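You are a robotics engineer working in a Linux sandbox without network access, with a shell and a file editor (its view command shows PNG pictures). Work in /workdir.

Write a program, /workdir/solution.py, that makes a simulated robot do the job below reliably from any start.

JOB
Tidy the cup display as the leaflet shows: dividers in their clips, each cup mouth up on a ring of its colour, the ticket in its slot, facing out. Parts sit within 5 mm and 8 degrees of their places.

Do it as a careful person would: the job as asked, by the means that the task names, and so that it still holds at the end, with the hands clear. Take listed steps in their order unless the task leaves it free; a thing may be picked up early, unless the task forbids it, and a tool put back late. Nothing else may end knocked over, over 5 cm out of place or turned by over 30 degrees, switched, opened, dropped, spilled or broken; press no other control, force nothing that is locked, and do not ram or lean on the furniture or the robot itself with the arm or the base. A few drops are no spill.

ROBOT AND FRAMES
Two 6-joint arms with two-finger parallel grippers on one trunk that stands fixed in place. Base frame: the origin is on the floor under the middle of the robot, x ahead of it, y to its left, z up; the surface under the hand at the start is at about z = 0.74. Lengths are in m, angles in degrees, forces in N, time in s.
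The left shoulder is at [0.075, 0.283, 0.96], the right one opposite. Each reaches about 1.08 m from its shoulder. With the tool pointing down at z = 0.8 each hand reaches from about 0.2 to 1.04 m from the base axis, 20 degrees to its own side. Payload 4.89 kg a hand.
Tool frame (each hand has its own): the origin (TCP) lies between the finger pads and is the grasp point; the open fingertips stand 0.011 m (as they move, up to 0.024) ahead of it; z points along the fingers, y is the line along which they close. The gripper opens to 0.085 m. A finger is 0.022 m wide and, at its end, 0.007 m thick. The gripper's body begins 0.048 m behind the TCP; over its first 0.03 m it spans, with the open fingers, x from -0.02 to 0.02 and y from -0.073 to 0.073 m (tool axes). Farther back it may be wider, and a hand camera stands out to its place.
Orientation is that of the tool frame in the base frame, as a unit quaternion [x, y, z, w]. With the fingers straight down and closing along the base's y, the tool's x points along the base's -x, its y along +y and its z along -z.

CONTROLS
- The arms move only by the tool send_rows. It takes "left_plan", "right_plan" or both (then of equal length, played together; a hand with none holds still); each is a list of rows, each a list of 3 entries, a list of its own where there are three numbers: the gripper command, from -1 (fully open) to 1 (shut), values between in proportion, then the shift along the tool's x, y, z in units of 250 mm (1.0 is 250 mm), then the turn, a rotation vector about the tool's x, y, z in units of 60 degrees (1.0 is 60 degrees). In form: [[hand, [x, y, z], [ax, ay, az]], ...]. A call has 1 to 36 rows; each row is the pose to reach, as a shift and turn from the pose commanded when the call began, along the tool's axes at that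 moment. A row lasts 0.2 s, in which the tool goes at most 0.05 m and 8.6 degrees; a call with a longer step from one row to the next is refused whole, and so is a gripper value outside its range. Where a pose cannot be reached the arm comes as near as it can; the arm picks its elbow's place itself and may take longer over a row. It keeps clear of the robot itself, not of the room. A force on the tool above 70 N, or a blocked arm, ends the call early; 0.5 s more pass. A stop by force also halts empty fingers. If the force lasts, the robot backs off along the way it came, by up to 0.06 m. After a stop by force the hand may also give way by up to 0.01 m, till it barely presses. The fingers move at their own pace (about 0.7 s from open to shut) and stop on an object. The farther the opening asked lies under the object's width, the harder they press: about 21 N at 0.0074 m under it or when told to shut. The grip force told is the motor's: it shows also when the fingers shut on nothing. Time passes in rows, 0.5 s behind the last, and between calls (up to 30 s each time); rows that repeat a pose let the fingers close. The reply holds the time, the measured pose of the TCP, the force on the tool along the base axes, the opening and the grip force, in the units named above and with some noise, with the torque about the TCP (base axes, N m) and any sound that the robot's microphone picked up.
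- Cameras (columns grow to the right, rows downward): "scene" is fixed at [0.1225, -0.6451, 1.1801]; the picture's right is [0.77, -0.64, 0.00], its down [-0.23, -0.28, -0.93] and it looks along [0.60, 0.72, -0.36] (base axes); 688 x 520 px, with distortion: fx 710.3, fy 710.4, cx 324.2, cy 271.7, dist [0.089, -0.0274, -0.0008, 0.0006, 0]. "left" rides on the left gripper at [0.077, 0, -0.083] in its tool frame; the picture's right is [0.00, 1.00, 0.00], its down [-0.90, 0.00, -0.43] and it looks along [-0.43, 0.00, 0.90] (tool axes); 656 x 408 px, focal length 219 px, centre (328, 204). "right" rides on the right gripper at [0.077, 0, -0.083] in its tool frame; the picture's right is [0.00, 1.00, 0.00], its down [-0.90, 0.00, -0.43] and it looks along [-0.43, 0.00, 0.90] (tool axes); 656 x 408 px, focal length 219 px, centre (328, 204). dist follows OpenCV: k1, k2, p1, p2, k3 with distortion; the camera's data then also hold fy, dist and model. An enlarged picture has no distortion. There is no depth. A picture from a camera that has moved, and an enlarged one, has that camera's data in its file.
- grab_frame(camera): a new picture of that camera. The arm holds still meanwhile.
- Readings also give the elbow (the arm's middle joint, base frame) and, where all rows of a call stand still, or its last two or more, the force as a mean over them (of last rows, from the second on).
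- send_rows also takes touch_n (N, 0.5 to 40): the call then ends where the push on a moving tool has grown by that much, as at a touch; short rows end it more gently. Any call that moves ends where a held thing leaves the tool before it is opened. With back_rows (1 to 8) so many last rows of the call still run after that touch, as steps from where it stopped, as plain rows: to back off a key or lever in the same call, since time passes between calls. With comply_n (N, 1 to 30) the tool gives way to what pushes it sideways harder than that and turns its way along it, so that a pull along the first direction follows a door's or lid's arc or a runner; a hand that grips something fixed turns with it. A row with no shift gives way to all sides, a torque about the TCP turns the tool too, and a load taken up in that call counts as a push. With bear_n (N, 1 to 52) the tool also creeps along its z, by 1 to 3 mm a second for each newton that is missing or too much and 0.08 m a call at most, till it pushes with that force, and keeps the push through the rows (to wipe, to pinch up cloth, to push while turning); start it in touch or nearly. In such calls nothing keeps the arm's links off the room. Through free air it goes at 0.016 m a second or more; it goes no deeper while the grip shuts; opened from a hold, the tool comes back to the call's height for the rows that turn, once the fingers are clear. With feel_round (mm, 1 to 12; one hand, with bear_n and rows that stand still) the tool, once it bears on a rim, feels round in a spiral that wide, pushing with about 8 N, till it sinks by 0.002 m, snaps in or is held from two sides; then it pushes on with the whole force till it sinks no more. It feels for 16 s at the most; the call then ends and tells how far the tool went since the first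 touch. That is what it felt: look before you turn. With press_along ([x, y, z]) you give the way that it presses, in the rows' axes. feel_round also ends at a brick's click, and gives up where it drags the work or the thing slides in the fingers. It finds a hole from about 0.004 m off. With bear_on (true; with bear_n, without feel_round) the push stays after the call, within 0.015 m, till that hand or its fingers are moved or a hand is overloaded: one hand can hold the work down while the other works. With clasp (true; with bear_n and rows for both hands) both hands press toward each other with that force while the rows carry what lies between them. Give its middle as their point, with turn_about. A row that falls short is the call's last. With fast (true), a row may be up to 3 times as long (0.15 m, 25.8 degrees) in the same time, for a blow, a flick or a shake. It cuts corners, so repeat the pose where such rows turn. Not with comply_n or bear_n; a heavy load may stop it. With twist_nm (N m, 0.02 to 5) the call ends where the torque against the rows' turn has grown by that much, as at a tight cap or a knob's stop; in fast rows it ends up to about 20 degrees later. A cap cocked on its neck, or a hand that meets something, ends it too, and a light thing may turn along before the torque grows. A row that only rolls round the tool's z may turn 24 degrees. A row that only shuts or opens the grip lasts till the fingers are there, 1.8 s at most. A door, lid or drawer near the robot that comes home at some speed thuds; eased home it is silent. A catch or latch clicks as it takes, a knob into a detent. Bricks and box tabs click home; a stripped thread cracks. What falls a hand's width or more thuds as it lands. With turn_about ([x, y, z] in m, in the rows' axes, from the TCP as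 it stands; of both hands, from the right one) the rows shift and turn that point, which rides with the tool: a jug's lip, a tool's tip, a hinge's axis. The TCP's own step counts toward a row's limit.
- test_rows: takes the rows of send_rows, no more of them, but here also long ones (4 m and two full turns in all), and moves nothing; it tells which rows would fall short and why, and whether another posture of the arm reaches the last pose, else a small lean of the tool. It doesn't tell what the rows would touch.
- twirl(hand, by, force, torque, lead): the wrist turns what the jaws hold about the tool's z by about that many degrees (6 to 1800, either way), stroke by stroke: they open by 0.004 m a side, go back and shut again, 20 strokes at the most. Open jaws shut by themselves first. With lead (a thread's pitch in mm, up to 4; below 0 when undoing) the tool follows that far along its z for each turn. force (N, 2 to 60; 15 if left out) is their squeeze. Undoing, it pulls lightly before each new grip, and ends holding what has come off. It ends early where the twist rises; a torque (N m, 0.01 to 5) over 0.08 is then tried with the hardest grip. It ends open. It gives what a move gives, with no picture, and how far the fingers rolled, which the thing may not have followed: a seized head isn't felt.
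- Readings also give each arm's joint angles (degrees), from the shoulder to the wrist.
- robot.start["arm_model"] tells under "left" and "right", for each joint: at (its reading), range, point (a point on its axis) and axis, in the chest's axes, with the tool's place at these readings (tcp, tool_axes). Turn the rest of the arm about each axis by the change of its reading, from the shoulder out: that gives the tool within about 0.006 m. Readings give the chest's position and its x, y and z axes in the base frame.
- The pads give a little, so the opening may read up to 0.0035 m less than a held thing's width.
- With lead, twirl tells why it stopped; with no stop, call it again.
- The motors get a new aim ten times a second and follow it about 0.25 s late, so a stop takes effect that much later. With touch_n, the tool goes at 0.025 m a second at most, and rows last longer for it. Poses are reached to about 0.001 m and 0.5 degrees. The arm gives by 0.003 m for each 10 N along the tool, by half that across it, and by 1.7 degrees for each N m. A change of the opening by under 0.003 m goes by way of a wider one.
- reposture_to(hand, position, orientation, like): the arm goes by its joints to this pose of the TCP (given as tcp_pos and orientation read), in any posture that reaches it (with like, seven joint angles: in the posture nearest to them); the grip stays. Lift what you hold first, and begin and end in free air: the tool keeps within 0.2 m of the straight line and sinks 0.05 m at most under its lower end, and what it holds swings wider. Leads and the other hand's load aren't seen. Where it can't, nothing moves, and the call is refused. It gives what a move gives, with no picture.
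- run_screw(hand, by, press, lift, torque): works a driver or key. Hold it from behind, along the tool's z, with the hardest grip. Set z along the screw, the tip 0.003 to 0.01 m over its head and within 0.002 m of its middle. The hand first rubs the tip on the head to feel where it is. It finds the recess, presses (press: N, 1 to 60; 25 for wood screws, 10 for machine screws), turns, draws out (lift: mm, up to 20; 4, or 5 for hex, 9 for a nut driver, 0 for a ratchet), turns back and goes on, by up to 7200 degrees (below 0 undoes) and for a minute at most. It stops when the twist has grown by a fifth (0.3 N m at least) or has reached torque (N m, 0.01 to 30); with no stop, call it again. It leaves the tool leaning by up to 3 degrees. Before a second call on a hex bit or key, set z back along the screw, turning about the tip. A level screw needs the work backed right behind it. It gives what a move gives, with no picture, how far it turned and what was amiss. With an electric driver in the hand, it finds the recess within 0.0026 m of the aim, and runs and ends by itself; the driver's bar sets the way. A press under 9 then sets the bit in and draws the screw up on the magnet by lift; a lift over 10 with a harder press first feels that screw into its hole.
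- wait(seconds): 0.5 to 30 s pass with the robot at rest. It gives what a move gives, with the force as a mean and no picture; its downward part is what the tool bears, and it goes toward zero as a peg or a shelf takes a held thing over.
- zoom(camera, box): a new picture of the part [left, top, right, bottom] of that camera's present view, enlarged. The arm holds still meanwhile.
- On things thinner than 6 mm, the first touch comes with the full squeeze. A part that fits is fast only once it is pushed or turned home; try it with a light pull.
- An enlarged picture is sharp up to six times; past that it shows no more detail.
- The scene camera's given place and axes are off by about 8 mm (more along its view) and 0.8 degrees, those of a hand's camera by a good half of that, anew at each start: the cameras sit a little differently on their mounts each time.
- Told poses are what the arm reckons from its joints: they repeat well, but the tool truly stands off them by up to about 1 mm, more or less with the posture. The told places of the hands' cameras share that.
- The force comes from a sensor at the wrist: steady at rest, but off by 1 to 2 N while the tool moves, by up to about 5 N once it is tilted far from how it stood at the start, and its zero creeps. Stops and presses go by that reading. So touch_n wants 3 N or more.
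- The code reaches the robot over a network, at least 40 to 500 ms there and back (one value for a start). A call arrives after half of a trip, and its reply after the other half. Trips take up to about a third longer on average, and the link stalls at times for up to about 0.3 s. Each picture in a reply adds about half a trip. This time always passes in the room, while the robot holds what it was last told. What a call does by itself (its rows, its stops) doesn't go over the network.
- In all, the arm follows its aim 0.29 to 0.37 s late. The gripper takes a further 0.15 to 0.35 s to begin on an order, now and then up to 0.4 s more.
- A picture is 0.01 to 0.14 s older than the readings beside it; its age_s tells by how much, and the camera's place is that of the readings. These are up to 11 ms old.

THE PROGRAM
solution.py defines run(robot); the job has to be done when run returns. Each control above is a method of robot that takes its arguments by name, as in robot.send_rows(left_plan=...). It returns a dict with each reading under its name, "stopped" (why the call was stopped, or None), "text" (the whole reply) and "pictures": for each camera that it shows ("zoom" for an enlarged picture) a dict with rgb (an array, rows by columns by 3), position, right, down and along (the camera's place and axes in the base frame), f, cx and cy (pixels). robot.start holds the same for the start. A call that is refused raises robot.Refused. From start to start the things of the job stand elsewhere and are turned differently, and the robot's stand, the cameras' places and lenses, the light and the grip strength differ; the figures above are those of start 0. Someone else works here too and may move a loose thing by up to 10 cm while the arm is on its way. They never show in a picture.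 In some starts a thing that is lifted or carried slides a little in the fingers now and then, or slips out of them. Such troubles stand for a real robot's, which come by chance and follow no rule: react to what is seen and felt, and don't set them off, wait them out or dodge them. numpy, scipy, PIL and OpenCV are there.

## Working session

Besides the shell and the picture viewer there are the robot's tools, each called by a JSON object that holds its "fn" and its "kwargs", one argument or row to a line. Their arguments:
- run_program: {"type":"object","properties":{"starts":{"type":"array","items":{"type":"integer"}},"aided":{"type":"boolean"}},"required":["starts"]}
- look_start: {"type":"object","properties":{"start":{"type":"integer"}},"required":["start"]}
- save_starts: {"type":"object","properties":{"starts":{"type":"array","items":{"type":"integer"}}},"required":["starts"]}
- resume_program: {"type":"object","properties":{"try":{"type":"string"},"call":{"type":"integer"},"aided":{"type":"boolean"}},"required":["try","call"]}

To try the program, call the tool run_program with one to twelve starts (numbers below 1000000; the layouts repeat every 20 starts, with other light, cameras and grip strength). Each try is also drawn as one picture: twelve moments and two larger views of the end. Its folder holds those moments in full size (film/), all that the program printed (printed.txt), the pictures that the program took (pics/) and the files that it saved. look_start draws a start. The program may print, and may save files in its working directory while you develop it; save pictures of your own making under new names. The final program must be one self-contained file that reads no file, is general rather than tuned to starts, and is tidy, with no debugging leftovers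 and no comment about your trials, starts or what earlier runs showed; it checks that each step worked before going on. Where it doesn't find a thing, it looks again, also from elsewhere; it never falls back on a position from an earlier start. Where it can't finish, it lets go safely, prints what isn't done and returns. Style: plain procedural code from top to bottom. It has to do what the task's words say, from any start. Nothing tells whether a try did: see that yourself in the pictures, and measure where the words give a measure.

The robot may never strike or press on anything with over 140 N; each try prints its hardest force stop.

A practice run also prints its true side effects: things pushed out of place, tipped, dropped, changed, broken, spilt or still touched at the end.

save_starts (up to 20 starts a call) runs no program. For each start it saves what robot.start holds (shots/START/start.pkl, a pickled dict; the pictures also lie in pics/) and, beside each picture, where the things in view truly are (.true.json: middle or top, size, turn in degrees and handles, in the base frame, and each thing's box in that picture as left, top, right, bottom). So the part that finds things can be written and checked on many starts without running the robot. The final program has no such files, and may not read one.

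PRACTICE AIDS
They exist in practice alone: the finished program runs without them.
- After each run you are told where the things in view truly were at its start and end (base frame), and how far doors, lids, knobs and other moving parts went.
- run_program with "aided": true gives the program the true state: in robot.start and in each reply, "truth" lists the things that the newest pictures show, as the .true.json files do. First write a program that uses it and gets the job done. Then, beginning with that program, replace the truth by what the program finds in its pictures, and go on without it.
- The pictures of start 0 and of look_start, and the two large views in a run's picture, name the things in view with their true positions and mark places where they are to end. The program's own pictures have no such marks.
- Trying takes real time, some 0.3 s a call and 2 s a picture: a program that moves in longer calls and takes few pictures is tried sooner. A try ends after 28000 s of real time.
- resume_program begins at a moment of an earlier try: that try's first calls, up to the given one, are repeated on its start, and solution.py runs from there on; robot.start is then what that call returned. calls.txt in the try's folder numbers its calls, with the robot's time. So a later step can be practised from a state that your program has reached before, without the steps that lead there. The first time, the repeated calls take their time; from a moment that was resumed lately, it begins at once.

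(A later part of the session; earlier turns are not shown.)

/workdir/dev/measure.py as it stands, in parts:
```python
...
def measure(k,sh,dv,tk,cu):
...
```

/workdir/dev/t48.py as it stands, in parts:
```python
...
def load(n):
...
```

View /workdir/view/t26612.png

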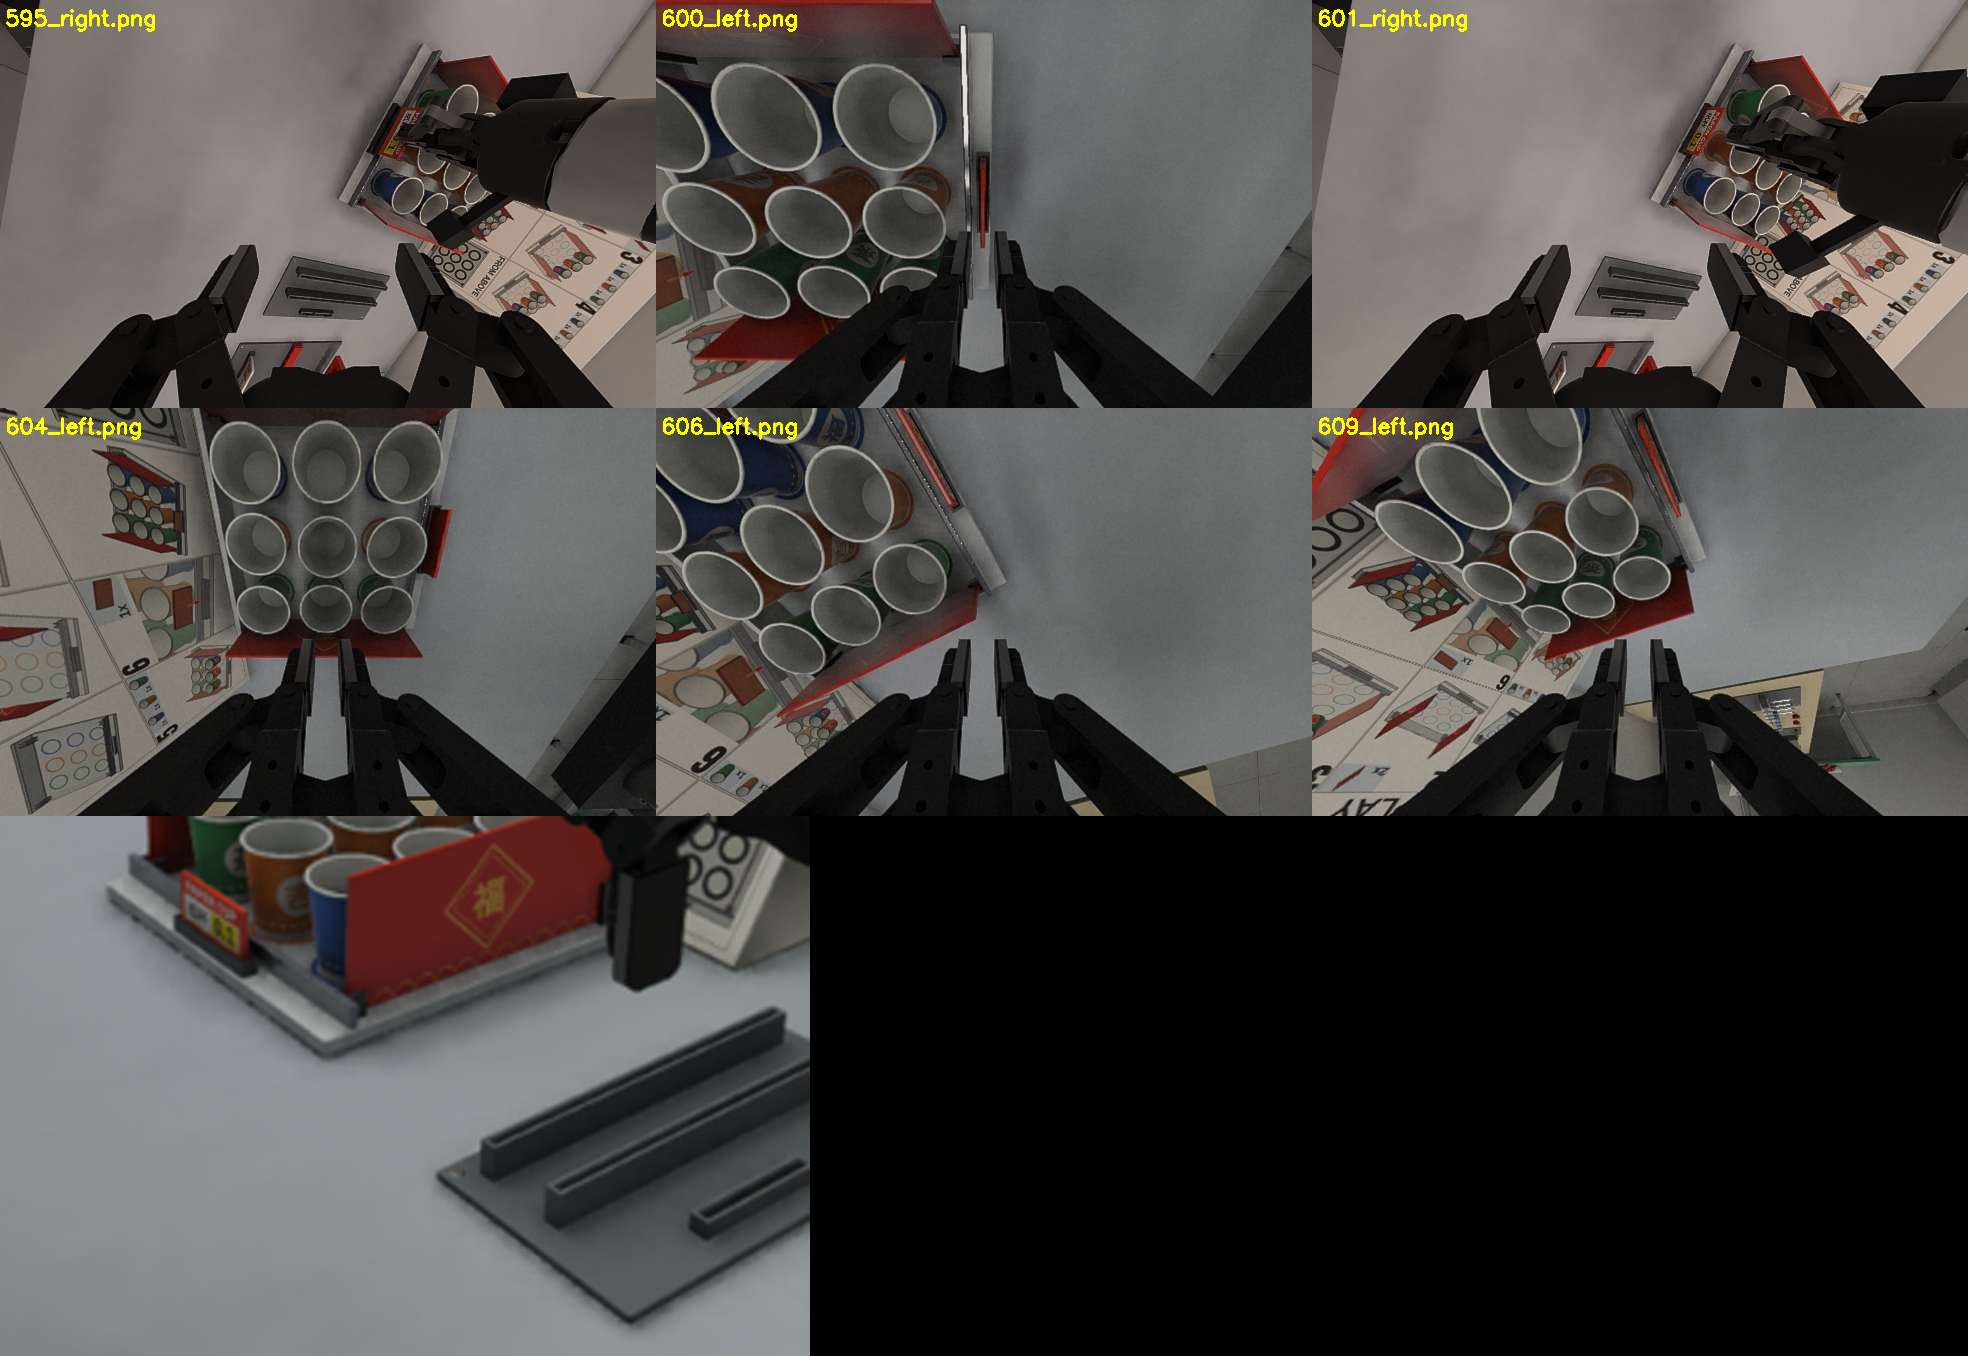

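{"fn": "run_program", "kwargs": {
  "starts": [40000,41101,42203,43304,44407,45509,46618,47719]
}}

```text
start 40000: the program ran to its end; ended at 837 s after 441 calls; force stops 0; side effects: none; picture: runs/053_start40000/film.png
truly, at the start (base frame, m): cup display shelf middle [0.678, 0.023, 0.766], turned -92.0 degrees; shelf divider middle [0.665, -0.25, 0.791], turned 0.0 degrees; shelf divider middle [0.665, -0.295, 0.791], turned 0.0 degrees; cup price ticket middle [0.645, -0.34, 0.767], turned -180.0 degrees; blue paper cup middle [0.478, 0.094, 0.765], turned -40.0 degrees; orange paper cup middle [0.518, 0.33, 0.771], turned 116.0 degrees; green paper cup middle [0.889, 0.31, 0.771], turned 8.0 degrees; blue paper cup middle [0.658, 0.346, 0.765], turned 179.0 degrees; orange paper cup middle [0.666, 0.214, 0.765], turned 26.0 degrees; green paper cup middle [0.742, 0.385, 0.765], turned -90.0 degrees; green paper cup middle [0.491, -0.097, 0.765], turned -118.0 degrees; blue paper cup middle [0.649, -0.16, 0.771], turned -16.0 degrees; orange paper cup middle [0.76, -0.179, 0.765], turned 54.0 degrees; cup display leaflet middle [0.921, 0.022, 0.873], turned -91.0 degrees
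truly, at the end (base frame, m): cup display shelf middle [0.678, 0.023, 0.766], turned -92.0 degrees; shelf divider middle [0.692, 0.133, 0.797], turned -2.0 degrees; shelf divider middle [0.684, -0.087, 0.797], turned -2.0 degrees; cup price ticket middle [0.565, 0.028, 0.773], turned -93.0 degrees; blue paper cup middle [0.685, -0.043, 0.783], turned -33.0 degrees; orange paper cup middle [0.753, 0.02, 0.783], turned 96.0 degrees; green paper cup middle [0.757, 0.087, 0.783], turned -5.0 degrees; blue paper cup middle [0.618, -0.042, 0.783], turned 109.0 degrees; orange paper cup middle [0.62, 0.025, 0.783], turned 97.0 degrees; green paper cup middle [0.624, 0.092, 0.783], turned 168.0 degrees; green paper cup middle [0.69, 0.089, 0.783], turned -131.0 degrees; blue paper cup middle [0.751, -0.046, 0.783], turned -12.0 degrees; orange paper cup middle [0.687, 0.024, 0.783], turned 7.0 degrees; name plate middle [0.555, -0.51, 0.764], turned -90.0 degrees; square pole middle [0.555, -0.63, 0.788], turned -90.0 degrees; top rail middle [0.645, -0.54, 0.758], turned -90.0 degrees
The display is tidy.

start 41101: the program ran to its end; ended at 806 s after 436 calls; force stops 0; side effects: none; picture: runs/053_start41101/film.png
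truly, at the start (base frame, m): cup display shelf middle [0.686, -0.078, 0.766], turned -96.0 degrees; shelf divider middle [0.665, -0.35, 0.791], turned 0.0 degrees; shelf divider middle [0.665, -0.395, 0.791], turned 0.0 degrees; cup price ticket middle [0.645, -0.44, 0.767], turned -180.0 degrees; blue paper cup middle [0.466, 0.107, 0.765], turned -59.0 degrees; orange paper cup middle [0.442, 0.201, 0.771], turned 103.0 degrees; green paper cup middle [0.661, 0.125, 0.771], turned 85.0 degrees; blue paper cup middle [0.567, 0.235, 0.765], turned -153.0 degrees; orange paper cup middle [0.746, 0.132, 0.765], turned 14.0 degrees; green paper cup middle [0.771, 0.265, 0.765], turned -136.0 degrees; green paper cup middle [0.504, -0.277, 0.765], turned -88.0 degrees; blue paper cup middle [0.456, -0.053, 0.771], turned -135.0 degrees; orange paper cup middle [0.749, -0.282, 0.765], turned 43.0 degrees; cup display leaflet middle [0.934, -0.08, 0.873], turned -90.0 degrees; name plate middle [0.555, -0.61, 0.764], turned -90.0 degrees; figure cassette middle [0.74, -0.64, 0.796], turned -90.0 degrees
truly, at the end (base frame, m): cup display shelf middle [0.686, -0.078, 0.766], turned -96.0 degrees; shelf divider middle [0.708, 0.03, 0.797], turned -6.0 degrees; shelf divider middle [0.684, -0.188, 0.797], turned -6.0 degrees; cup price ticket middle [0.573, -0.066, 0.773], turned -96.0 degrees; blue paper cup middle [0.688, -0.146, 0.783], turned -86.0 degrees; orange paper cup middle [0.762, -0.087, 0.783], turned 71.0 degrees; green paper cup middle [0.769, -0.02, 0.783], turned 64.0 degrees; blue paper cup middle [0.621, -0.139, 0.783], turned -147.0 degrees; orange paper cup middle [0.627, -0.072, 0.783], turned 44.0 degrees; green paper cup middle [0.634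, -0.006, 0.783], turned 176.0 degrees; green paper cup middle [0.703, -0.014, 0.783], turned -67.0 degrees; blue paper cup middle [0.754, -0.153, 0.783], turned -157.0 degrees; orange paper cup middle [0.694, -0.079, 0.783], turned 4.0 degrees; name plate middle [0.555, -0.61, 0.764], turned -90.0 degrees; display hook middle [0.534, 0.661, 0.779], turned -90.0 degrees; display hook middle [0.534, 0.713, 0.779], turned -90.0 degrees
The display is tidy.

start 42203: the program ran to its end; ended at 802 s after 466 calls; force stops 0; side effects: none; picture: runs/053_start42203/film.png
truly, at the start (base frame, m): cup display shelf middle [0.609, -0.034, 0.766], turned -87.0 degrees; shelf divider middle [0.665, -0.3, 0.791], turned 0.0 degrees; shelf divider middle [0.665, -0.345, 0.791], turned 0.0 degrees; cup price ticket middle [0.645, -0.39, 0.767], turned -180.0 degrees; blue paper cup middle [0.512, 0.151, 0.765], turned -87.0 degrees; orange paper cup middle [0.496, 0.389, 0.771], turned 15.0 degrees; green paper cup middle [0.642, 0.16, 0.771], turned -52.0 degrees; blue paper cup middle [0.614, 0.297, 0.765], turned -129.0 degrees; orange paper cup middle [0.735, 0.16, 0.765], turned 2.0 degrees; green paper cup middle [0.829, 0.275, 0.765], turned -100.0 degrees; green paper cup middle [0.552, -0.231, 0.765], turned -112.0 degrees; blue paper cup middle [0.657, -0.22, 0.771], turned -20.0 degrees; orange paper cup middle [0.753, -0.221, 0.765], turned 93.0 degrees; name plate middle [0.555, -0.56, 0.764], turned -90.0 degrees; cup display leaflet middle [0.914, -0.016, 0.873], turned -89.0 degrees; figure cassette middle [0.74, -0.59, 0.796], turned -90.0 degrees
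truly, at the end (base frame, m): cup display shelf middle [0.609, -0.034, 0.766], turned -87.0 degrees; shelf divider middle [0.613, 0.075, 0.797], turned 3.0 degrees; shelf divider middle [0.623, -0.142, 0.797], turned 3.0 degrees; cup price ticket middle [0.495, -0.04, 0.773], turned -87.0 degrees; blue paper cup middle [0.622, -0.1, 0.783], turned -116.0 degrees; orange paper cup middle [0.684, -0.03, 0.783], turned -23.0 degrees; green paper cup middle [0.682, 0.037, 0.783], turned -58.0 degrees; blue paper cup middle [0.553, -0.104, 0.783], turned -159.0 degrees; orange paper cup middle [0.617, -0.033, 0.783], turned -47.0 degrees; green paper cup middle [0.613, 0.033, 0.783], turned 160.0 degrees; green paper cup middle [0.549, 0.029, 0.783], turned -59.0 degrees; blue paper cup middle [0.688, -0.098, 0.783], turned -9.0 degrees; orange paper cup middle [0.551, -0.038, 0.783], turned 48.0 degrees; name plate middle [0.555, -0.56, 0.764], turned -90.0 degrees; square pole middle [0.555, -0.68, 0.788], turned -90.0 degrees; display hook middle [0.534, 0.711, 0.779], turned -90.0 degrees
Looking round again: the green cup has left the fingers.
The display is tidy.

start 43304: the program ran to its end; ended at 1088 s after 569 calls; force stops 0; side effects: none; picture: runs/053_start43304/film.png
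truly, at the start (base frame, m): cup display shelf middle [0.738, -0.019, 0.766], turned -89.0 degrees; shelf divider middle [0.765, -0.3, 0.791], turned 0.0 degrees; shelf divider middle [0.765, -0.345, 0.791], turned 0.0 degrees; cup price ticket middle [0.745, -0.39, 0.767], turned -180.0 degrees; blue paper cup middle [0.662, 0.166, 0.765], turned -70.0 degrees; orange paper cup middle [0.546, 0.13, 0.771], turned -88.0 degrees; green paper cup middle [1.018, 0.293, 0.771], turned 149.0 degrees; blue paper cup middle [0.739, 0.287, 0.765], turned -170.0 degrees; orange paper cup middle [0.812, 0.167, 0.765], turned -18.0 degrees; green paper cup middle [0.877, 0.262, 0.765], turned -80.0 degrees; green paper cup middle [0.665, -0.245, 0.765], turned -85.0 degrees; blue paper cup middle [0.757, -0.235, 0.771], turned 175.0 degrees; orange paper cup middle [0.856, -0.21, 0.765], turned 78.0 degrees; display hook middle [0.634, 0.711, 0.779], turned -90.0 degrees; display hook middle [0.634, 0.763, 0.779], turned -90.0 degrees; name plate middle [0.655, -0.56, 0.764], turned -90.0 degrees
truly, at the end (base frame, m): cup display shelf middle [0.738, -0.019, 0.766], turned -89.0 degrees; shelf divider middle [0.746, 0.092, 0.797], turned 1.0 degrees; shelf divider middle [0.75, -0.128, 0.797], turned 1.0 degrees; cup price ticket middle [0.623, -0.021, 0.773], turned -89.0 degrees; blue paper cup middle [0.679, -0.087, 0.783], turned -81.0 degrees; orange paper cup middle [0.813, -0.017, 0.783], turned -105.0 degrees; green paper cup middle [0.813, 0.05, 0.783], turned 134.0 degrees; blue paper cup middle [0.748, -0.086, 0.783], turned 122.0 degrees; orange paper cup middle [0.746, -0.018, 0.783], turned -110.0 degrees; green paper cup middle [0.744, 0.049, 0.783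], turned -137.0 degrees; green paper cup middle [0.679, 0.046, 0.783], turned -68.0 degrees; blue paper cup middle [0.815, -0.084, 0.783], turned -179.0 degrees; orange paper cup middle [0.678, -0.021, 0.783], turned 108.0 degrees; name plate middle [0.655, -0.56, 0.764], turned -90.0 degrees; top rail middle [0.745, -0.59, 0.758], turned -90.0 degrees
Looking round again: the ticket has left the fingers.
The display is tidy.

start 44407: the program ran to its end; ended at 868 s after 490 calls; force stops 0; side effects: none; picture: runs/053_start44407/film.png
truly, at the start (base frame, m): cup display shelf middle [0.562, 0.113, 0.766], turned 178.0 degrees; shelf divider middle [0.665, -0.15, 0.791], turned 0.0 degrees; shelf divider middle [0.665, -0.195, 0.791], turned 0.0 degrees; cup price ticket middle [0.645, -0.24, 0.767], turned -180.0 degrees; blue paper cup middle [0.522, 0.299, 0.765], turned -61.0 degrees; orange paper cup middle [0.409, 0.417, 0.771], turned 127.0 degrees; green paper cup middle [0.664, 0.306, 0.771], turned -63.0 degrees; blue paper cup middle [0.658, 0.433, 0.765], turned -174.0 degrees; orange paper cup middle [0.77, 0.317, 0.765], turned -10.0 degrees; green paper cup middle [0.829, 0.448, 0.765], turned -93.0 degrees; green paper cup middle [0.511, -0.082, 0.765], turned -114.0 degrees; blue paper cup middle [0.655, -0.077, 0.771], turned 163.0 degrees; orange paper cup middle [0.768, -0.052, 0.765], turned 86.0 degrees; name plate middle [0.555, -0.41, 0.764], turned -90.0 degrees; top rail middle [0.645, -0.44, 0.758], turned -90.0 degrees; figure cassette middle [0.74, -0.44, 0.796], turned -90.0 degrees
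truly, at the end (base frame, m): cup display shelf middle [0.562, 0.113, 0.766], turned 178.0 degrees; shelf divider middle [0.672, 0.1, 0.797], turned 88.0 degrees; shelf divider middle [0.453, 0.106, 0.797], turned 88.0 degrees; cup price ticket middle [0.565, 0.224, 0.773], turned 178.0 degrees; blue paper cup middle [0.494, 0.107, 0.783], turned -124.0 degrees; orange paper cup middle [0.559, 0.037, 0.783], turned 85.0 degrees; green paper cup middle [0.627, 0.036, 0.783], turned -90.0 degrees; blue paper cup middle [0.495, 0.174, 0.783], turned 156.0 degrees; orange paper cup middle [0.562, 0.105, 0.783], turned -54.0 degrees; green paper cup middle [0.631, 0.17, 0.783], turned -140.0 degrees; green paper cup middle [0.628, 0.101, 0.783], turned -84.0 degrees; blue paper cup middle [0.492, 0.039, 0.783], turned 166.0 degrees; orange paper cup middle [0.564, 0.172, 0.783], turned 169.0 degrees; square pole middle [0.555, -0.53, 0.788], turned -90.0 degrees; name plate middle [0.555, -0.41, 0.764], turned -90.0 degrees; top rail middle [0.645, -0.44, 0.758], turned -90.0 degrees
Looking round again: the orange cup did not stay as it was set down.
The display is tidy.

start 45509: the program ran to its end; ended at 834 s after 432 calls; force stops 0; side effects: none; picture: runs/053_start45509/film.png
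truly, at the start (base frame, m): cup display shelf middle [0.621, 0.021, 0.766], turned -89.0 degrees; shelf divider middle [0.665, -0.25, 0.791], turned 0.0 degrees; shelf divider middle [0.665, -0.295, 0.791], turned 0.0 degrees; cup price ticket middle [0.645, -0.34, 0.767], turned -180.0 degrees; blue paper cup middle [0.524, 0.204, 0.765], turned -92.0 degrees; orange paper cup middle [0.445, 0.363, 0.771], turned 45.0 degrees; green paper cup middle [0.659, 0.213, 0.771], turned -51.0 degrees; blue paper cup middle [0.536, 0.339, 0.765], turned -174.0 degrees; orange paper cup middle [0.755, 0.209, 0.765], turned 26.0 degrees; green paper cup middle [0.8, 0.323, 0.765], turned -141.0 degrees; green paper cup middle [0.556, -0.177, 0.765], turned -97.0 degrees; blue paper cup middle [0.667, -0.165, 0.771], turned -20.0 degrees; orange paper cup middle [0.762, -0.175, 0.765], turned 80.0 degrees; name plate middle [0.555, -0.51, 0.764], turned -90.0 degrees
truly, at the end (base frame, m): cup display shelf middle [0.621, 0.021, 0.766], turned -89.0 degrees; shelf divider middle [0.629, 0.132, 0.797], turned 1.0 degrees; shelf divider middle [0.632, -0.087, 0.797], turned 1.0 degrees; cup price ticket middle [0.507, 0.02, 0.773], turned -89.0 degrees; blue paper cup middle [0.631, -0.046, 0.783], turned -108.0 degrees; orange paper cup middle [0.697, 0.023, 0.783], turned 13.0 degrees; green paper cup middle [0.695, 0.09, 0.783], turned -59.0 degrees; blue paper cup middle [0.564, -0.045, 0.783], turned 108.0 degrees; orange paper cup middle [0.63, 0.022, 0.783], turned -78.0 degrees; green paper cup middle [0.561, 0.087, 0.783], turned -76.0 degrees; green paper cup middle [0.628, 0.088, 0.783], turned -99.0 degrees; blue paper cup middle [0.697, -0.045, 0.783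], turned -18.0 degrees; orange paper cup middle [0.562, 0.02, 0.783], turned 52.0 degrees; name plate middle [0.555, -0.51, 0.764], turned -90.0 degrees; square pole middle [0.555, -0.63, 0.788], turned -90.0 degrees; top rail middle [0.645, -0.54, 0.758], turned -90.0 degrees
The display is tidy.

start 46618: the program ran to its end; ended at 882 s after 511 calls; force stops 0; side effects: none; picture: runs/053_start46618/film.png
truly, at the start (base frame, m): cup display shelf middle [0.758, 0.066, 0.766], turned -89.0 degrees; shelf divider middle [0.765, -0.2, 0.791], turned 0.0 degrees; shelf divider middle [0.765, -0.245, 0.791], turned 0.0 degrees; cup price ticket middle [0.745, -0.29, 0.767], turned -180.0 degrees; blue paper cup middle [0.563, 0.166, 0.765], turned -55.0 degrees; orange paper cup middle [0.889, 0.482, 0.771], turned -143.0 degrees; green paper cup middle [0.722, 0.265, 0.771], turned -54.0 degrees; blue paper cup middle [0.74, 0.374, 0.765], turned -156.0 degrees; orange paper cup middle [0.865, 0.272, 0.765], turned -2.0 degrees; green paper cup middle [0.865, 0.363, 0.765], turned -111.0 degrees; green paper cup middle [0.539, -0.071, 0.765], turned -97.0 degrees; blue paper cup middle [0.684, -0.114, 0.771], turned -109.0 degrees; orange paper cup middle [0.835, -0.119, 0.765], turned 90.0 degrees; display hook middle [0.634, 0.811, 0.779], turned -90.0 degrees; display hook middle [0.634, 0.863, 0.779], turned -90.0 degrees
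truly, at the end (base frame, m): cup display shelf middle [0.758, 0.066, 0.766], turned -89.0 degrees; shelf divider middle [0.765, 0.177, 0.797], turned 1.0 degrees; shelf divider middle [0.77, -0.044, 0.797], turned 1.0 degrees; cup price ticket middle [0.644, 0.064, 0.773], turned -88.0 degrees; blue paper cup middle [0.768, 0.0, 0.783], turned -49.0 degrees; orange paper cup middle [0.833, 0.067, 0.783], turned -176.0 degrees; green paper cup middle [0.832, 0.134, 0.783], turned -60.0 degrees; blue paper cup middle [0.7, -0.003, 0.783], turned 147.0 degrees; orange paper cup middle [0.766, 0.066, 0.783], turned -17.0 degrees; green paper cup middle [0.698, 0.131, 0.783], turned 162.0 degrees; green paper cup middle [0.765, 0.133, 0.783], turned -109.0 degrees; blue paper cup middle [0.834, 0.0, 0.783], turned -109.0 degrees; orange paper cup middle [0.699, 0.064, 0.783], turned 89.0 degrees; name plate middle [0.655, -0.46, 0.764], turned -90.0 degrees; top rail middle [0.745, -0.49, 0.758], turned -90.0 degrees
Looking round again: the fingers found no blue cup.
The display is tidy.

start 47719: the program ran to its end; ended at 771 s after 443 calls; force stops 0; side effects: none; picture: runs/053_start47719/film.png
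truly, at the start (base frame, m): cup display shelf middle [0.605, 0.022, 0.766], turned 93.0 degrees; shelf divider middle [0.665, -0.25, 0.791], turned 0.0 degrees; shelf divider middle [0.665, -0.295, 0.791], turned 0.0 degrees; cup price ticket middle [0.645, -0.34, 0.767], turned -180.0 degrees; blue paper cup middle [0.545, 0.26, 0.765], turned -65.0 degrees; orange paper cup middle [0.541, 0.373, 0.771], turned 101.0 degrees; green paper cup middle [0.656, 0.212, 0.771], turned -45.0 degrees; blue paper cup middle [0.652, 0.341, 0.765], turned -173.0 degrees; orange paper cup middle [0.748, 0.228, 0.765], turned 7.0 degrees; green paper cup middle [0.843, 0.311, 0.765], turned -107.0 degrees; green paper cup middle [0.564, -0.184, 0.765], turned -90.0 degrees; blue paper cup middle [0.664, -0.163, 0.771], turned -25.0 degrees; orange paper cup middle [0.758, -0.17, 0.765], turned 80.0 degrees; cup display leaflet middle [0.913, -0.017, 0.873], turned -89.0 degrees; name plate middle [0.555, -0.51, 0.764], turned -90.0 degrees
truly, at the end (base frame, m): cup display shelf middle [0.605, 0.022, 0.766], turned 93.0 degrees; shelf divider middle [0.601, -0.087, 0.797], turned 3.0 degrees; shelf divider middle [0.59, 0.13, 0.797], turned 3.0 degrees; cup price ticket middle [0.718, 0.029, 0.773], turned 93.0 degrees; blue paper cup middle [0.592, 0.089, 0.783], turned -105.0 degrees; orange paper cup middle [0.53, 0.02, 0.783], turned 65.0 degrees; green paper cup middle [0.533, -0.049, 0.783], turned -56.0 degrees; blue paper cup middle [0.659, 0.092, 0.783], turned 162.0 degrees; orange paper cup middle [0.596, 0.023, 0.783], turned 66.0 degrees; green paper cup middle [0.666, -0.041, 0.783], turned -118.0 degrees; green paper cup middle [0.6, -0.044, 0.783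], turned -96.0 degrees; blue paper cup middle [0.526, 0.085, 0.783], turned 3.0 degrees; orange paper cup middle [0.663, 0.025, 0.783], turned -138.0 degrees; name plate middle [0.555, -0.51, 0.764], turned -90.0 degrees; square pole middle [0.555, -0.63, 0.788], turned -90.0 degrees; top rail middle [0.645, -0.54, 0.758], turned -90.0 degrees
The display is tidy.
```

```bash
cd /workdir; cat > dev/measure53.py <<'E'
from measure import measure
R={
40000:("0.678 0.023 -92",".692 .133 -2 .684 -.087 -2",".565 .028 -93","b .685 -.043 o .753 .02 g .757 .087 b .618 -.042 o .62 .025 g .624 .092 g .69 .089 b .751 -.046 o .687 .024"),
41101:("0.686 -0.078 -96",".708 .03 -6 .684 -.188 -6",".573 -.066 -96","b .688 -.146 o .762 -.087 g .769 -.02 b .621 -.139 o .627 -.072 g .634 -.006 g .703 -.014 b .754 -.153 o .694 -.079"),
42203:("0.609 -0.034 -87",".613 .075 3 .623 -.142 3",".495 -.04 -87","b .622 -.1 o .684 -.03 g .682 .037 b .553 -.104 o .617 -.033 g .613 .033 g .549 .029 b .688 -.098 o .551 -.038"),
43304:("0.738 -0.019 -89",".746 .092 1 .75 -.128 1",".623 -.021 -89","b .679 -.087 o .813 -.017 g .813 .05 b .748 -.086 o .746 -.018 g .744 .049 g .679 .046 b .815 -.084 o .678 -.021"),
44407:("0.562 0.113 178",".672 .1 88 .453 .106 88",".565 .224 178","b .494 .107 o .559 .037 g .627 .036 b .495 .174 o .562 .105 g .631 .17 g .628 .101 b .492 .039 o .564 .172"),
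45509:("0.621 0.021 -89",".629 .132 1 .632 -.087 1",".507 .02 -89","b .631 -.046 o .697 .023 g .695 .09 b .564 -.045 o .63 .022 g .561 .087 g .628 .088 b .697 -.045 o .562 .02"),
46618:("0.758 0.066 -89",".765 .177 1 .77 -.044 1",".644 .064 -88","b .768 0 o .833 .067 g .832 .134 b .7 -.003 o .766 .066 g .698 .131 g .765 .133 b .834 0 o .699 .064"),
47719:("0.605 0.022 93",".601 -.087 3 .59 .13 3",".718 .029 93","b .592 .089 o .53 .02 g .533 -.049 b .659 .092 o .596 .023 g .666 -.041 g .6 -.044 b .526 .085 o .663 .025"),
}
for k,v in R.items(): measure(k,*v)
E
cd dev; python3 measure53.py; cd ..; python3 - <<'E'
import cv2,glob,numpy as np,os,json
# find the look-round rounds (camera near straight down at table+0.22 twice in a row after the survey)
def events(d):
    ps=sorted(glob.glob(d+'/pics/*.png'))
    z=[]
    for p in ps:
        j=json.load(open(p[:-4]+'.json')); z.append((abs(j['position'][2]-1.043)<0.006 and abs(j['along'][2]+0.9026)<0.02))
    ev=[i for i in range(30,len(ps)-1) if z[i] and z[i+1] and not any(z[max(i-4,0):i])]
    return ps,ev
rows=[]
for d in ['runs/052_start26612','runs/052_start30015','runs/053_start46618','runs/053_start44407']:
    ps,ev=events(d); print(d,[os.path.basename(ps[i]) for i in ev])
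    i=ev[0]
    ims=[]
    for k in (i-2,i-1,i,i+1):
        im=cv2.imread(ps[k]); cv2.putText(im,d[-5:]+' '+os.path.basename(ps[k]),(5,25),0,0.7,(0,255,255),2); ims.append(cv2.resize(im,None,fx=0.75,fy=0.75,interpolation=cv2.INTER_AREA))
    rows.append(np.hstack(ims))
cv2.imwrite('view/ev.png',np.vstack(rows))
ims=[]
for d in sorted(glob.glob('runs/053_*')):
    ps=sorted(glob.glob(d+'/pics/*.png'))
    for p in (ps[-4],ps[-3]):
        im=cv2.imread(p); cv2.putText(im,d[-5:],(5,25),0,0.8,(0,255,255),2); ims.append(cv2.resize(im,None,fx=0.75,fy=0.75,interpolation=cv2.INTER_AREA))
cv2.imwrite('view/ends53.png',np.vstack([np.hstack(ims[i:i+4]) for i in range(0,16,4)]))
E
```

```text
40000 dividers [1.5 1.4] turn [np.float64(0.0), np.float64(0.0)] ticket 1.1 turn -1.0 cups max 1.9 [1.4 0.7 1.1 0.6 0.3 1.9 1.2 0.7 1.3] rings 9
41101 dividers [2.  1.2] turn [np.float64(0.0), np.float64(0.0)] ticket 0.4 turn 0.0 cups max 2.2 [0.6 1.3 1.  0.5 1.  1.3 2.2 0.5 0.7] rings 9
42203 dividers [2.1 2. ] turn [np.float64(0.0), np.float64(0.0)] ticket 0.9 turn 0.0 cups max 1.9 [0.9 0.6 0.9 1.3 0.9 1.2 1.9 1.1 1. ] rings 9
43304 dividers [1.3 1.9] turn [np.float64(0.0), np.float64(0.0)] ticket 1.7 turn 0.0 cups max 2.0 [1.9 1.  0.8 0.2 1.1 1.8 1.1 0.7 2. ] rings 9
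44407 dividers [0.5 2.8] turn [np.float64(0.0), np.float64(0.0)] ticket 2.4 turn 0.0 cups max 2.1 [0.8 0.5 1.2 2.1 0.8 1.1 1.2 0.8 0.7] rings 9
45509 dividers [1.3 2.4] turn [np.float64(0.0), np.float64(0.0)] ticket 1.2 turn 0.0 cups max 2.0 [0.2 0.7 0.9 2.  0.9 0.5 0.5 0.9 0.7] rings 9
46618 dividers [0.4 1.4] turn [np.float64(0.0), np.float64(0.0)] ticket 0.7 turn 1.0 cups max 1.3 [0.8 0.8 0.6 1.3 0.7 1.1 0.5 0.9 1.2] rings 9
47719 dividers [2.1 2. ] turn [np.float64(0.0), np.float64(0.0)] ticket 1.1 turn 0.0 cups max 2.1 [1.  2.1 0.2 0.7 1.5 1.1 1.4 0.1 0.2] rings 9
runs/052_start26612 ['118_left.png', '169_left.png', '525_left.png']
runs/052_start30015 ['119_left.png']
runs/053_start46618 ['136_left.png']
runs/053_start44407 ['278_left.png']
```

View /workdir/view/ev.png

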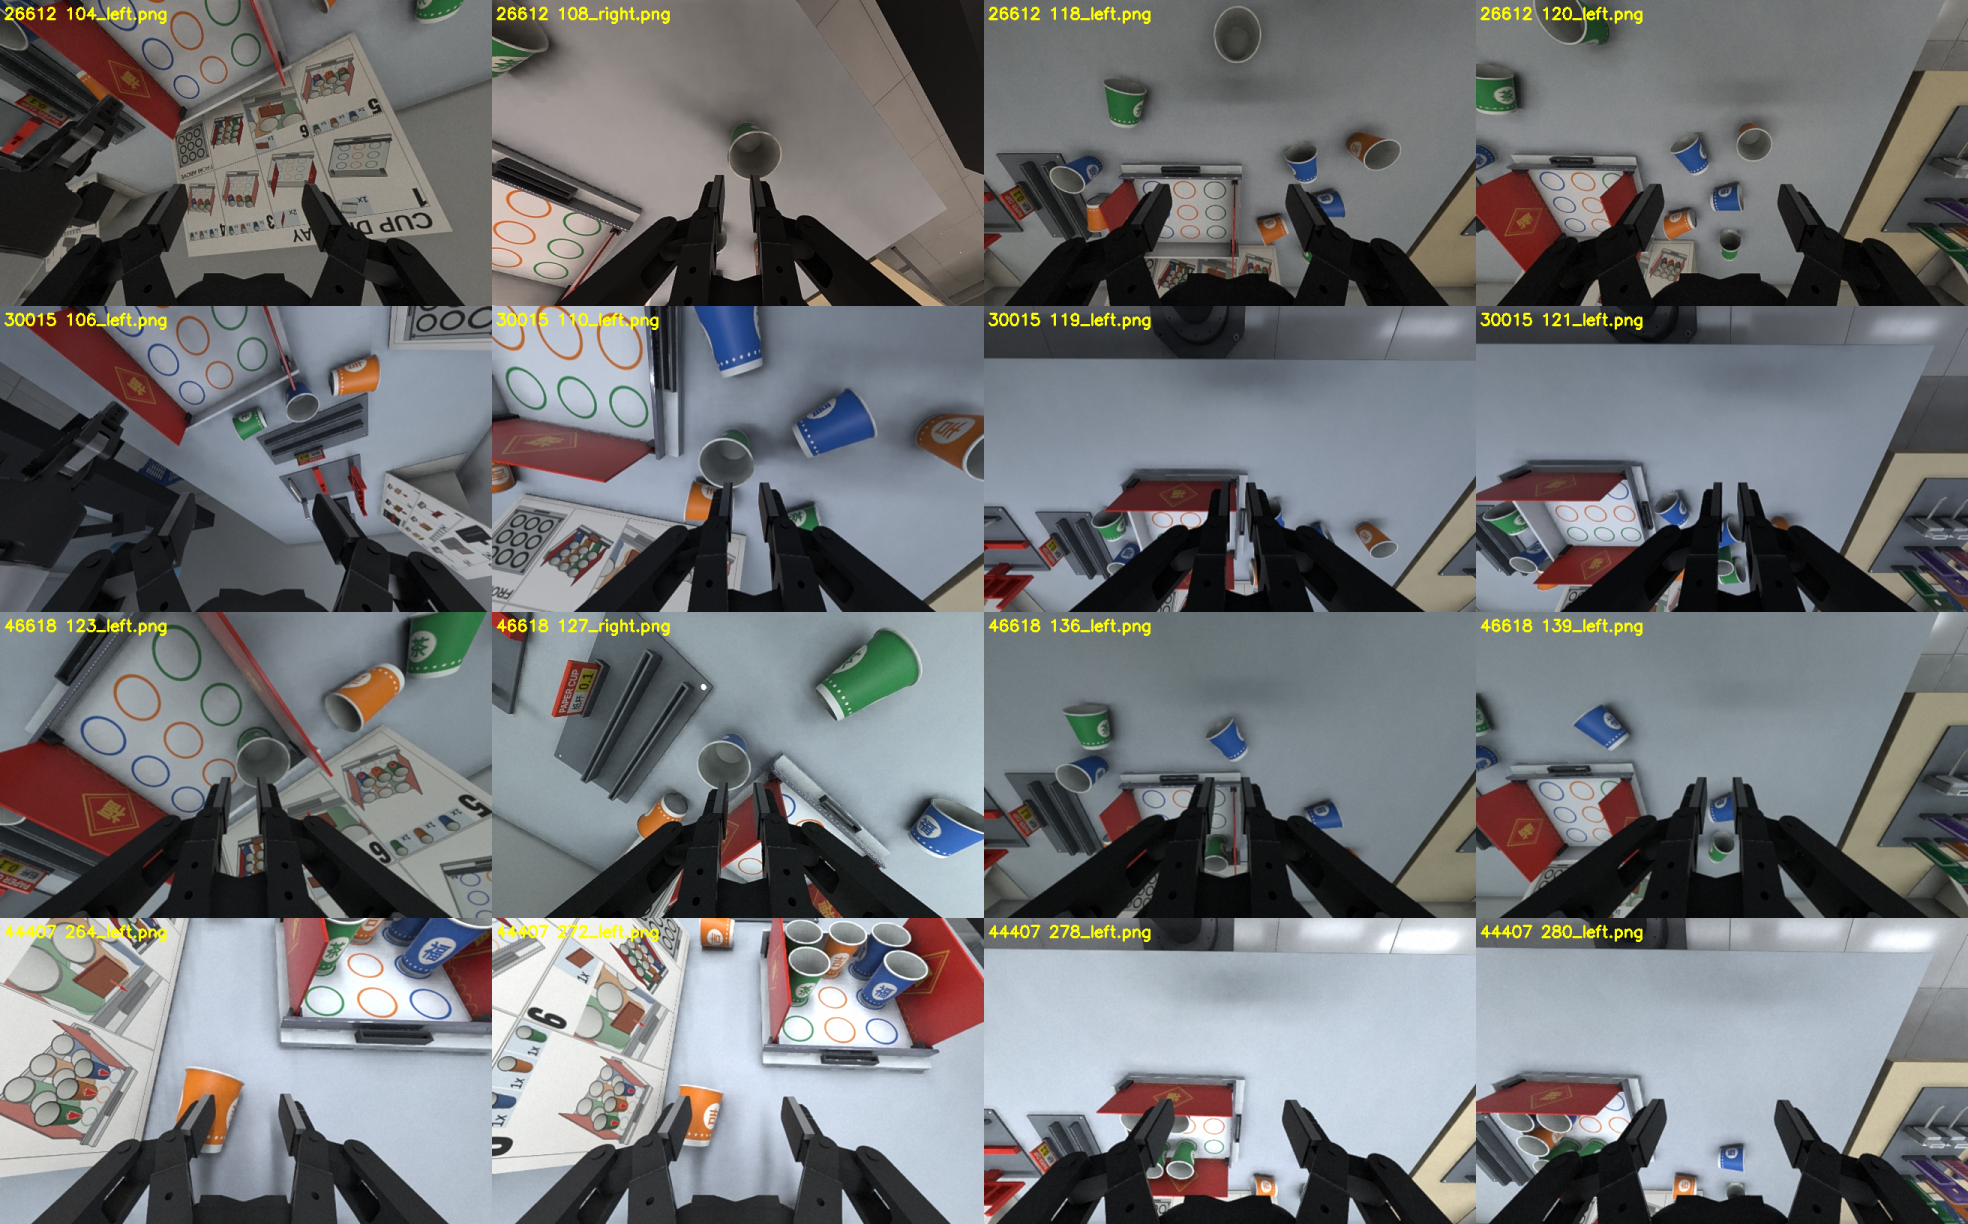

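View /workdir/view/ends53.png

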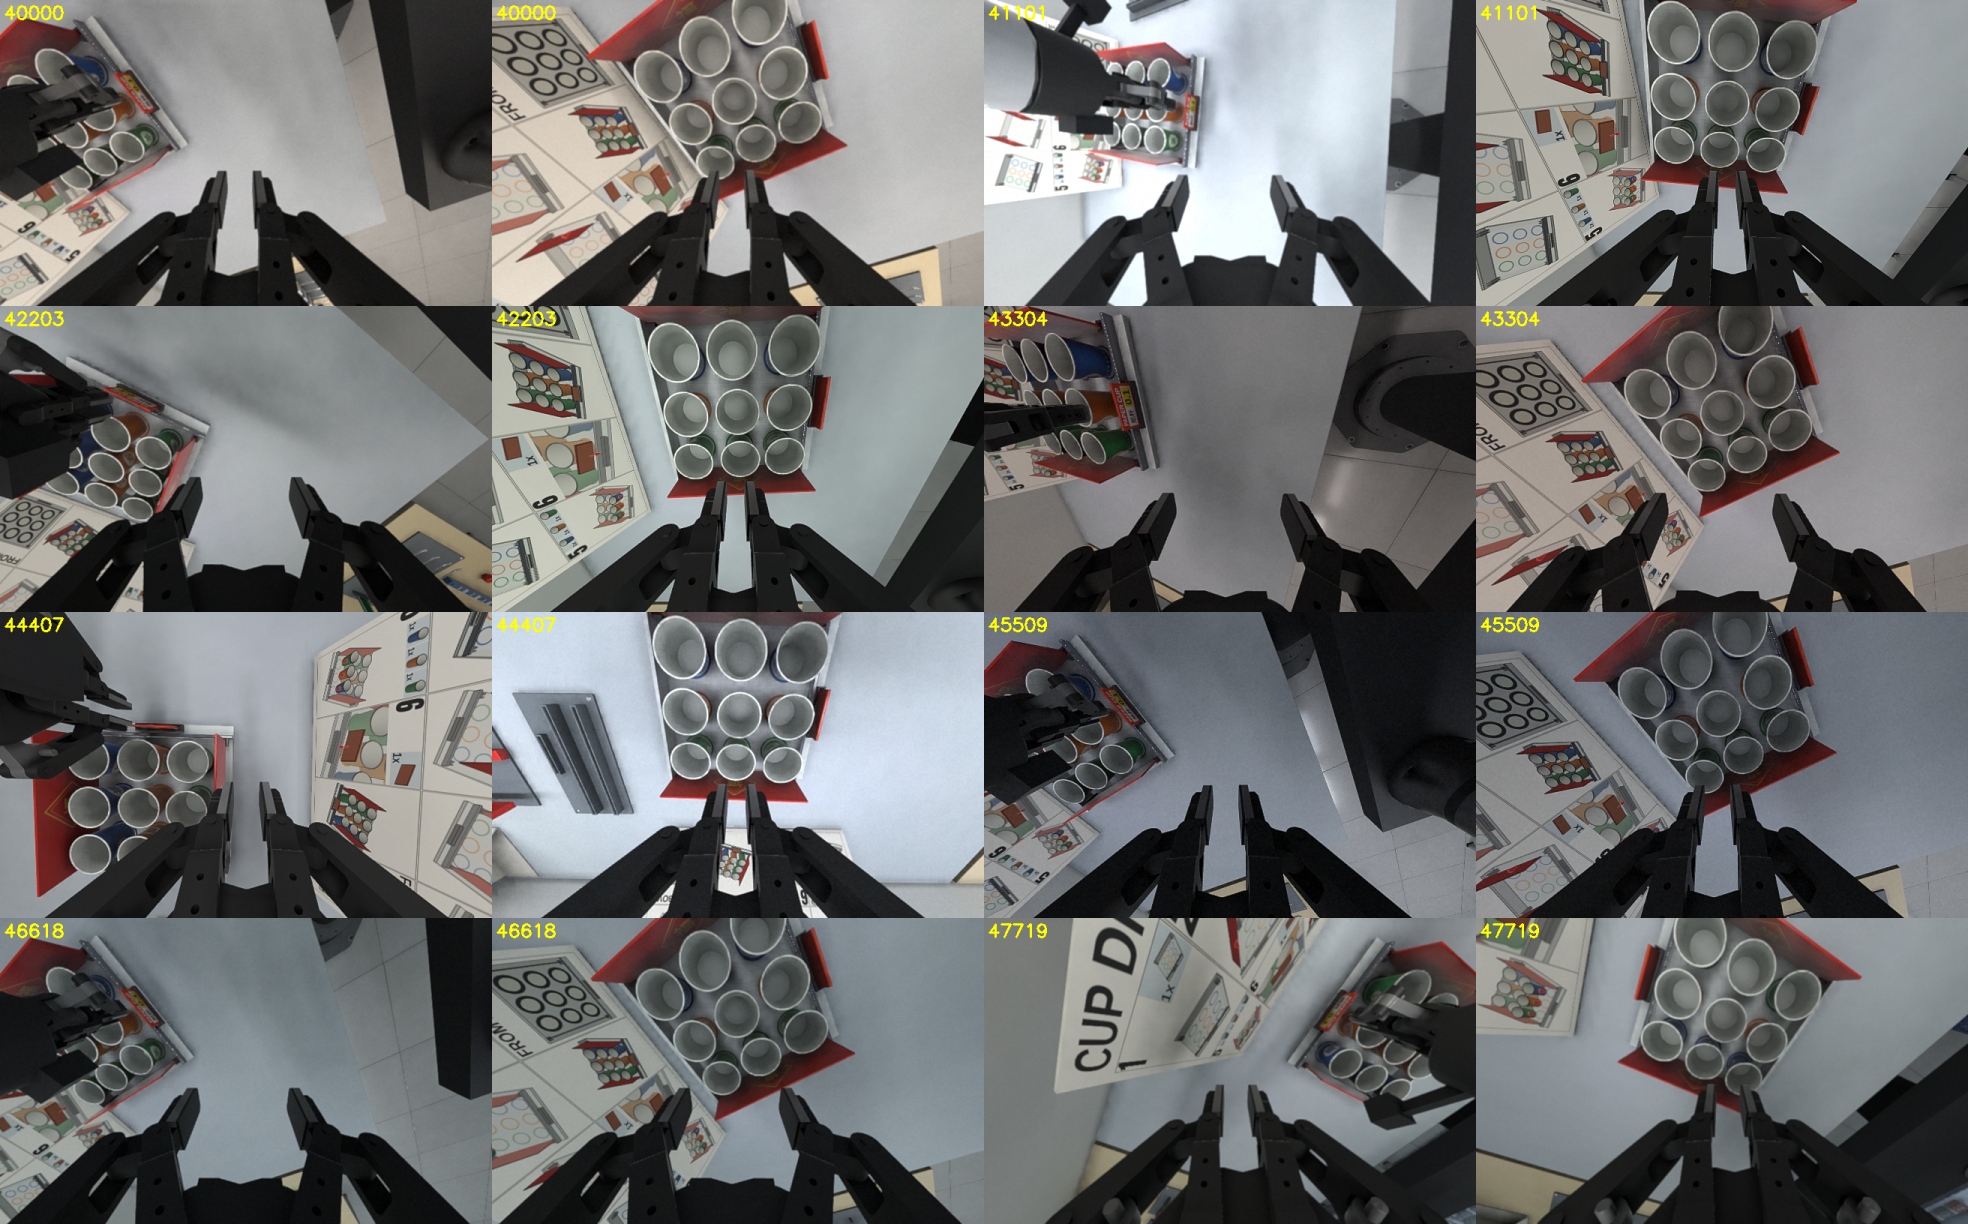

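```bash
cd /workdir; md5sum solution.py runs/05[23]_*/solution.py | awk '{print $1}' | sort | uniq -c; grep -nE "open\(|pickle|truth|aided|import os|sleep" solution.py; grep -n "print(" solution.py; python3 -c "import solution"; cat runs/05[23]_*/printed.txt | sort | uniq -c
```

```text
     21 0f5ab016b62315c0950dd0e0196c2809
727:def read_print(plate, views, obstacles):
1859:    read_print(plate, views, hiding(plate))
1947:                read_print(plate, views, [])
2042:        print(f"It can't be put back: {trouble}.")
2081:            print(f"Looking round again: {trouble}.")
2100:        print(f"Giving up: {trouble}.")
2104:        print(f"The hands stay where they are: {trouble}.")
2106:    print("Not done: " + ", ".join(left) if left else "The display is tidy.")
      1 Looking round again: one blue cup is not where it was.
      2 Looking round again: the blue cup has left the fingers.
      1 Looking round again: the fingers found no blue cup.
      2 Looking round again: the fingers found no green cup.
      1 Looking round again: the green cup has left the fingers.
      1 Looking round again: the orange cup did not stay as it was set down.
      1 Looking round again: the orange cup has left the fingers.
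      1 Looking round again: the orange cup is not where it was.
      2 Looking round again: the ticket has left the fingers.
     20 The display is tidy.
```

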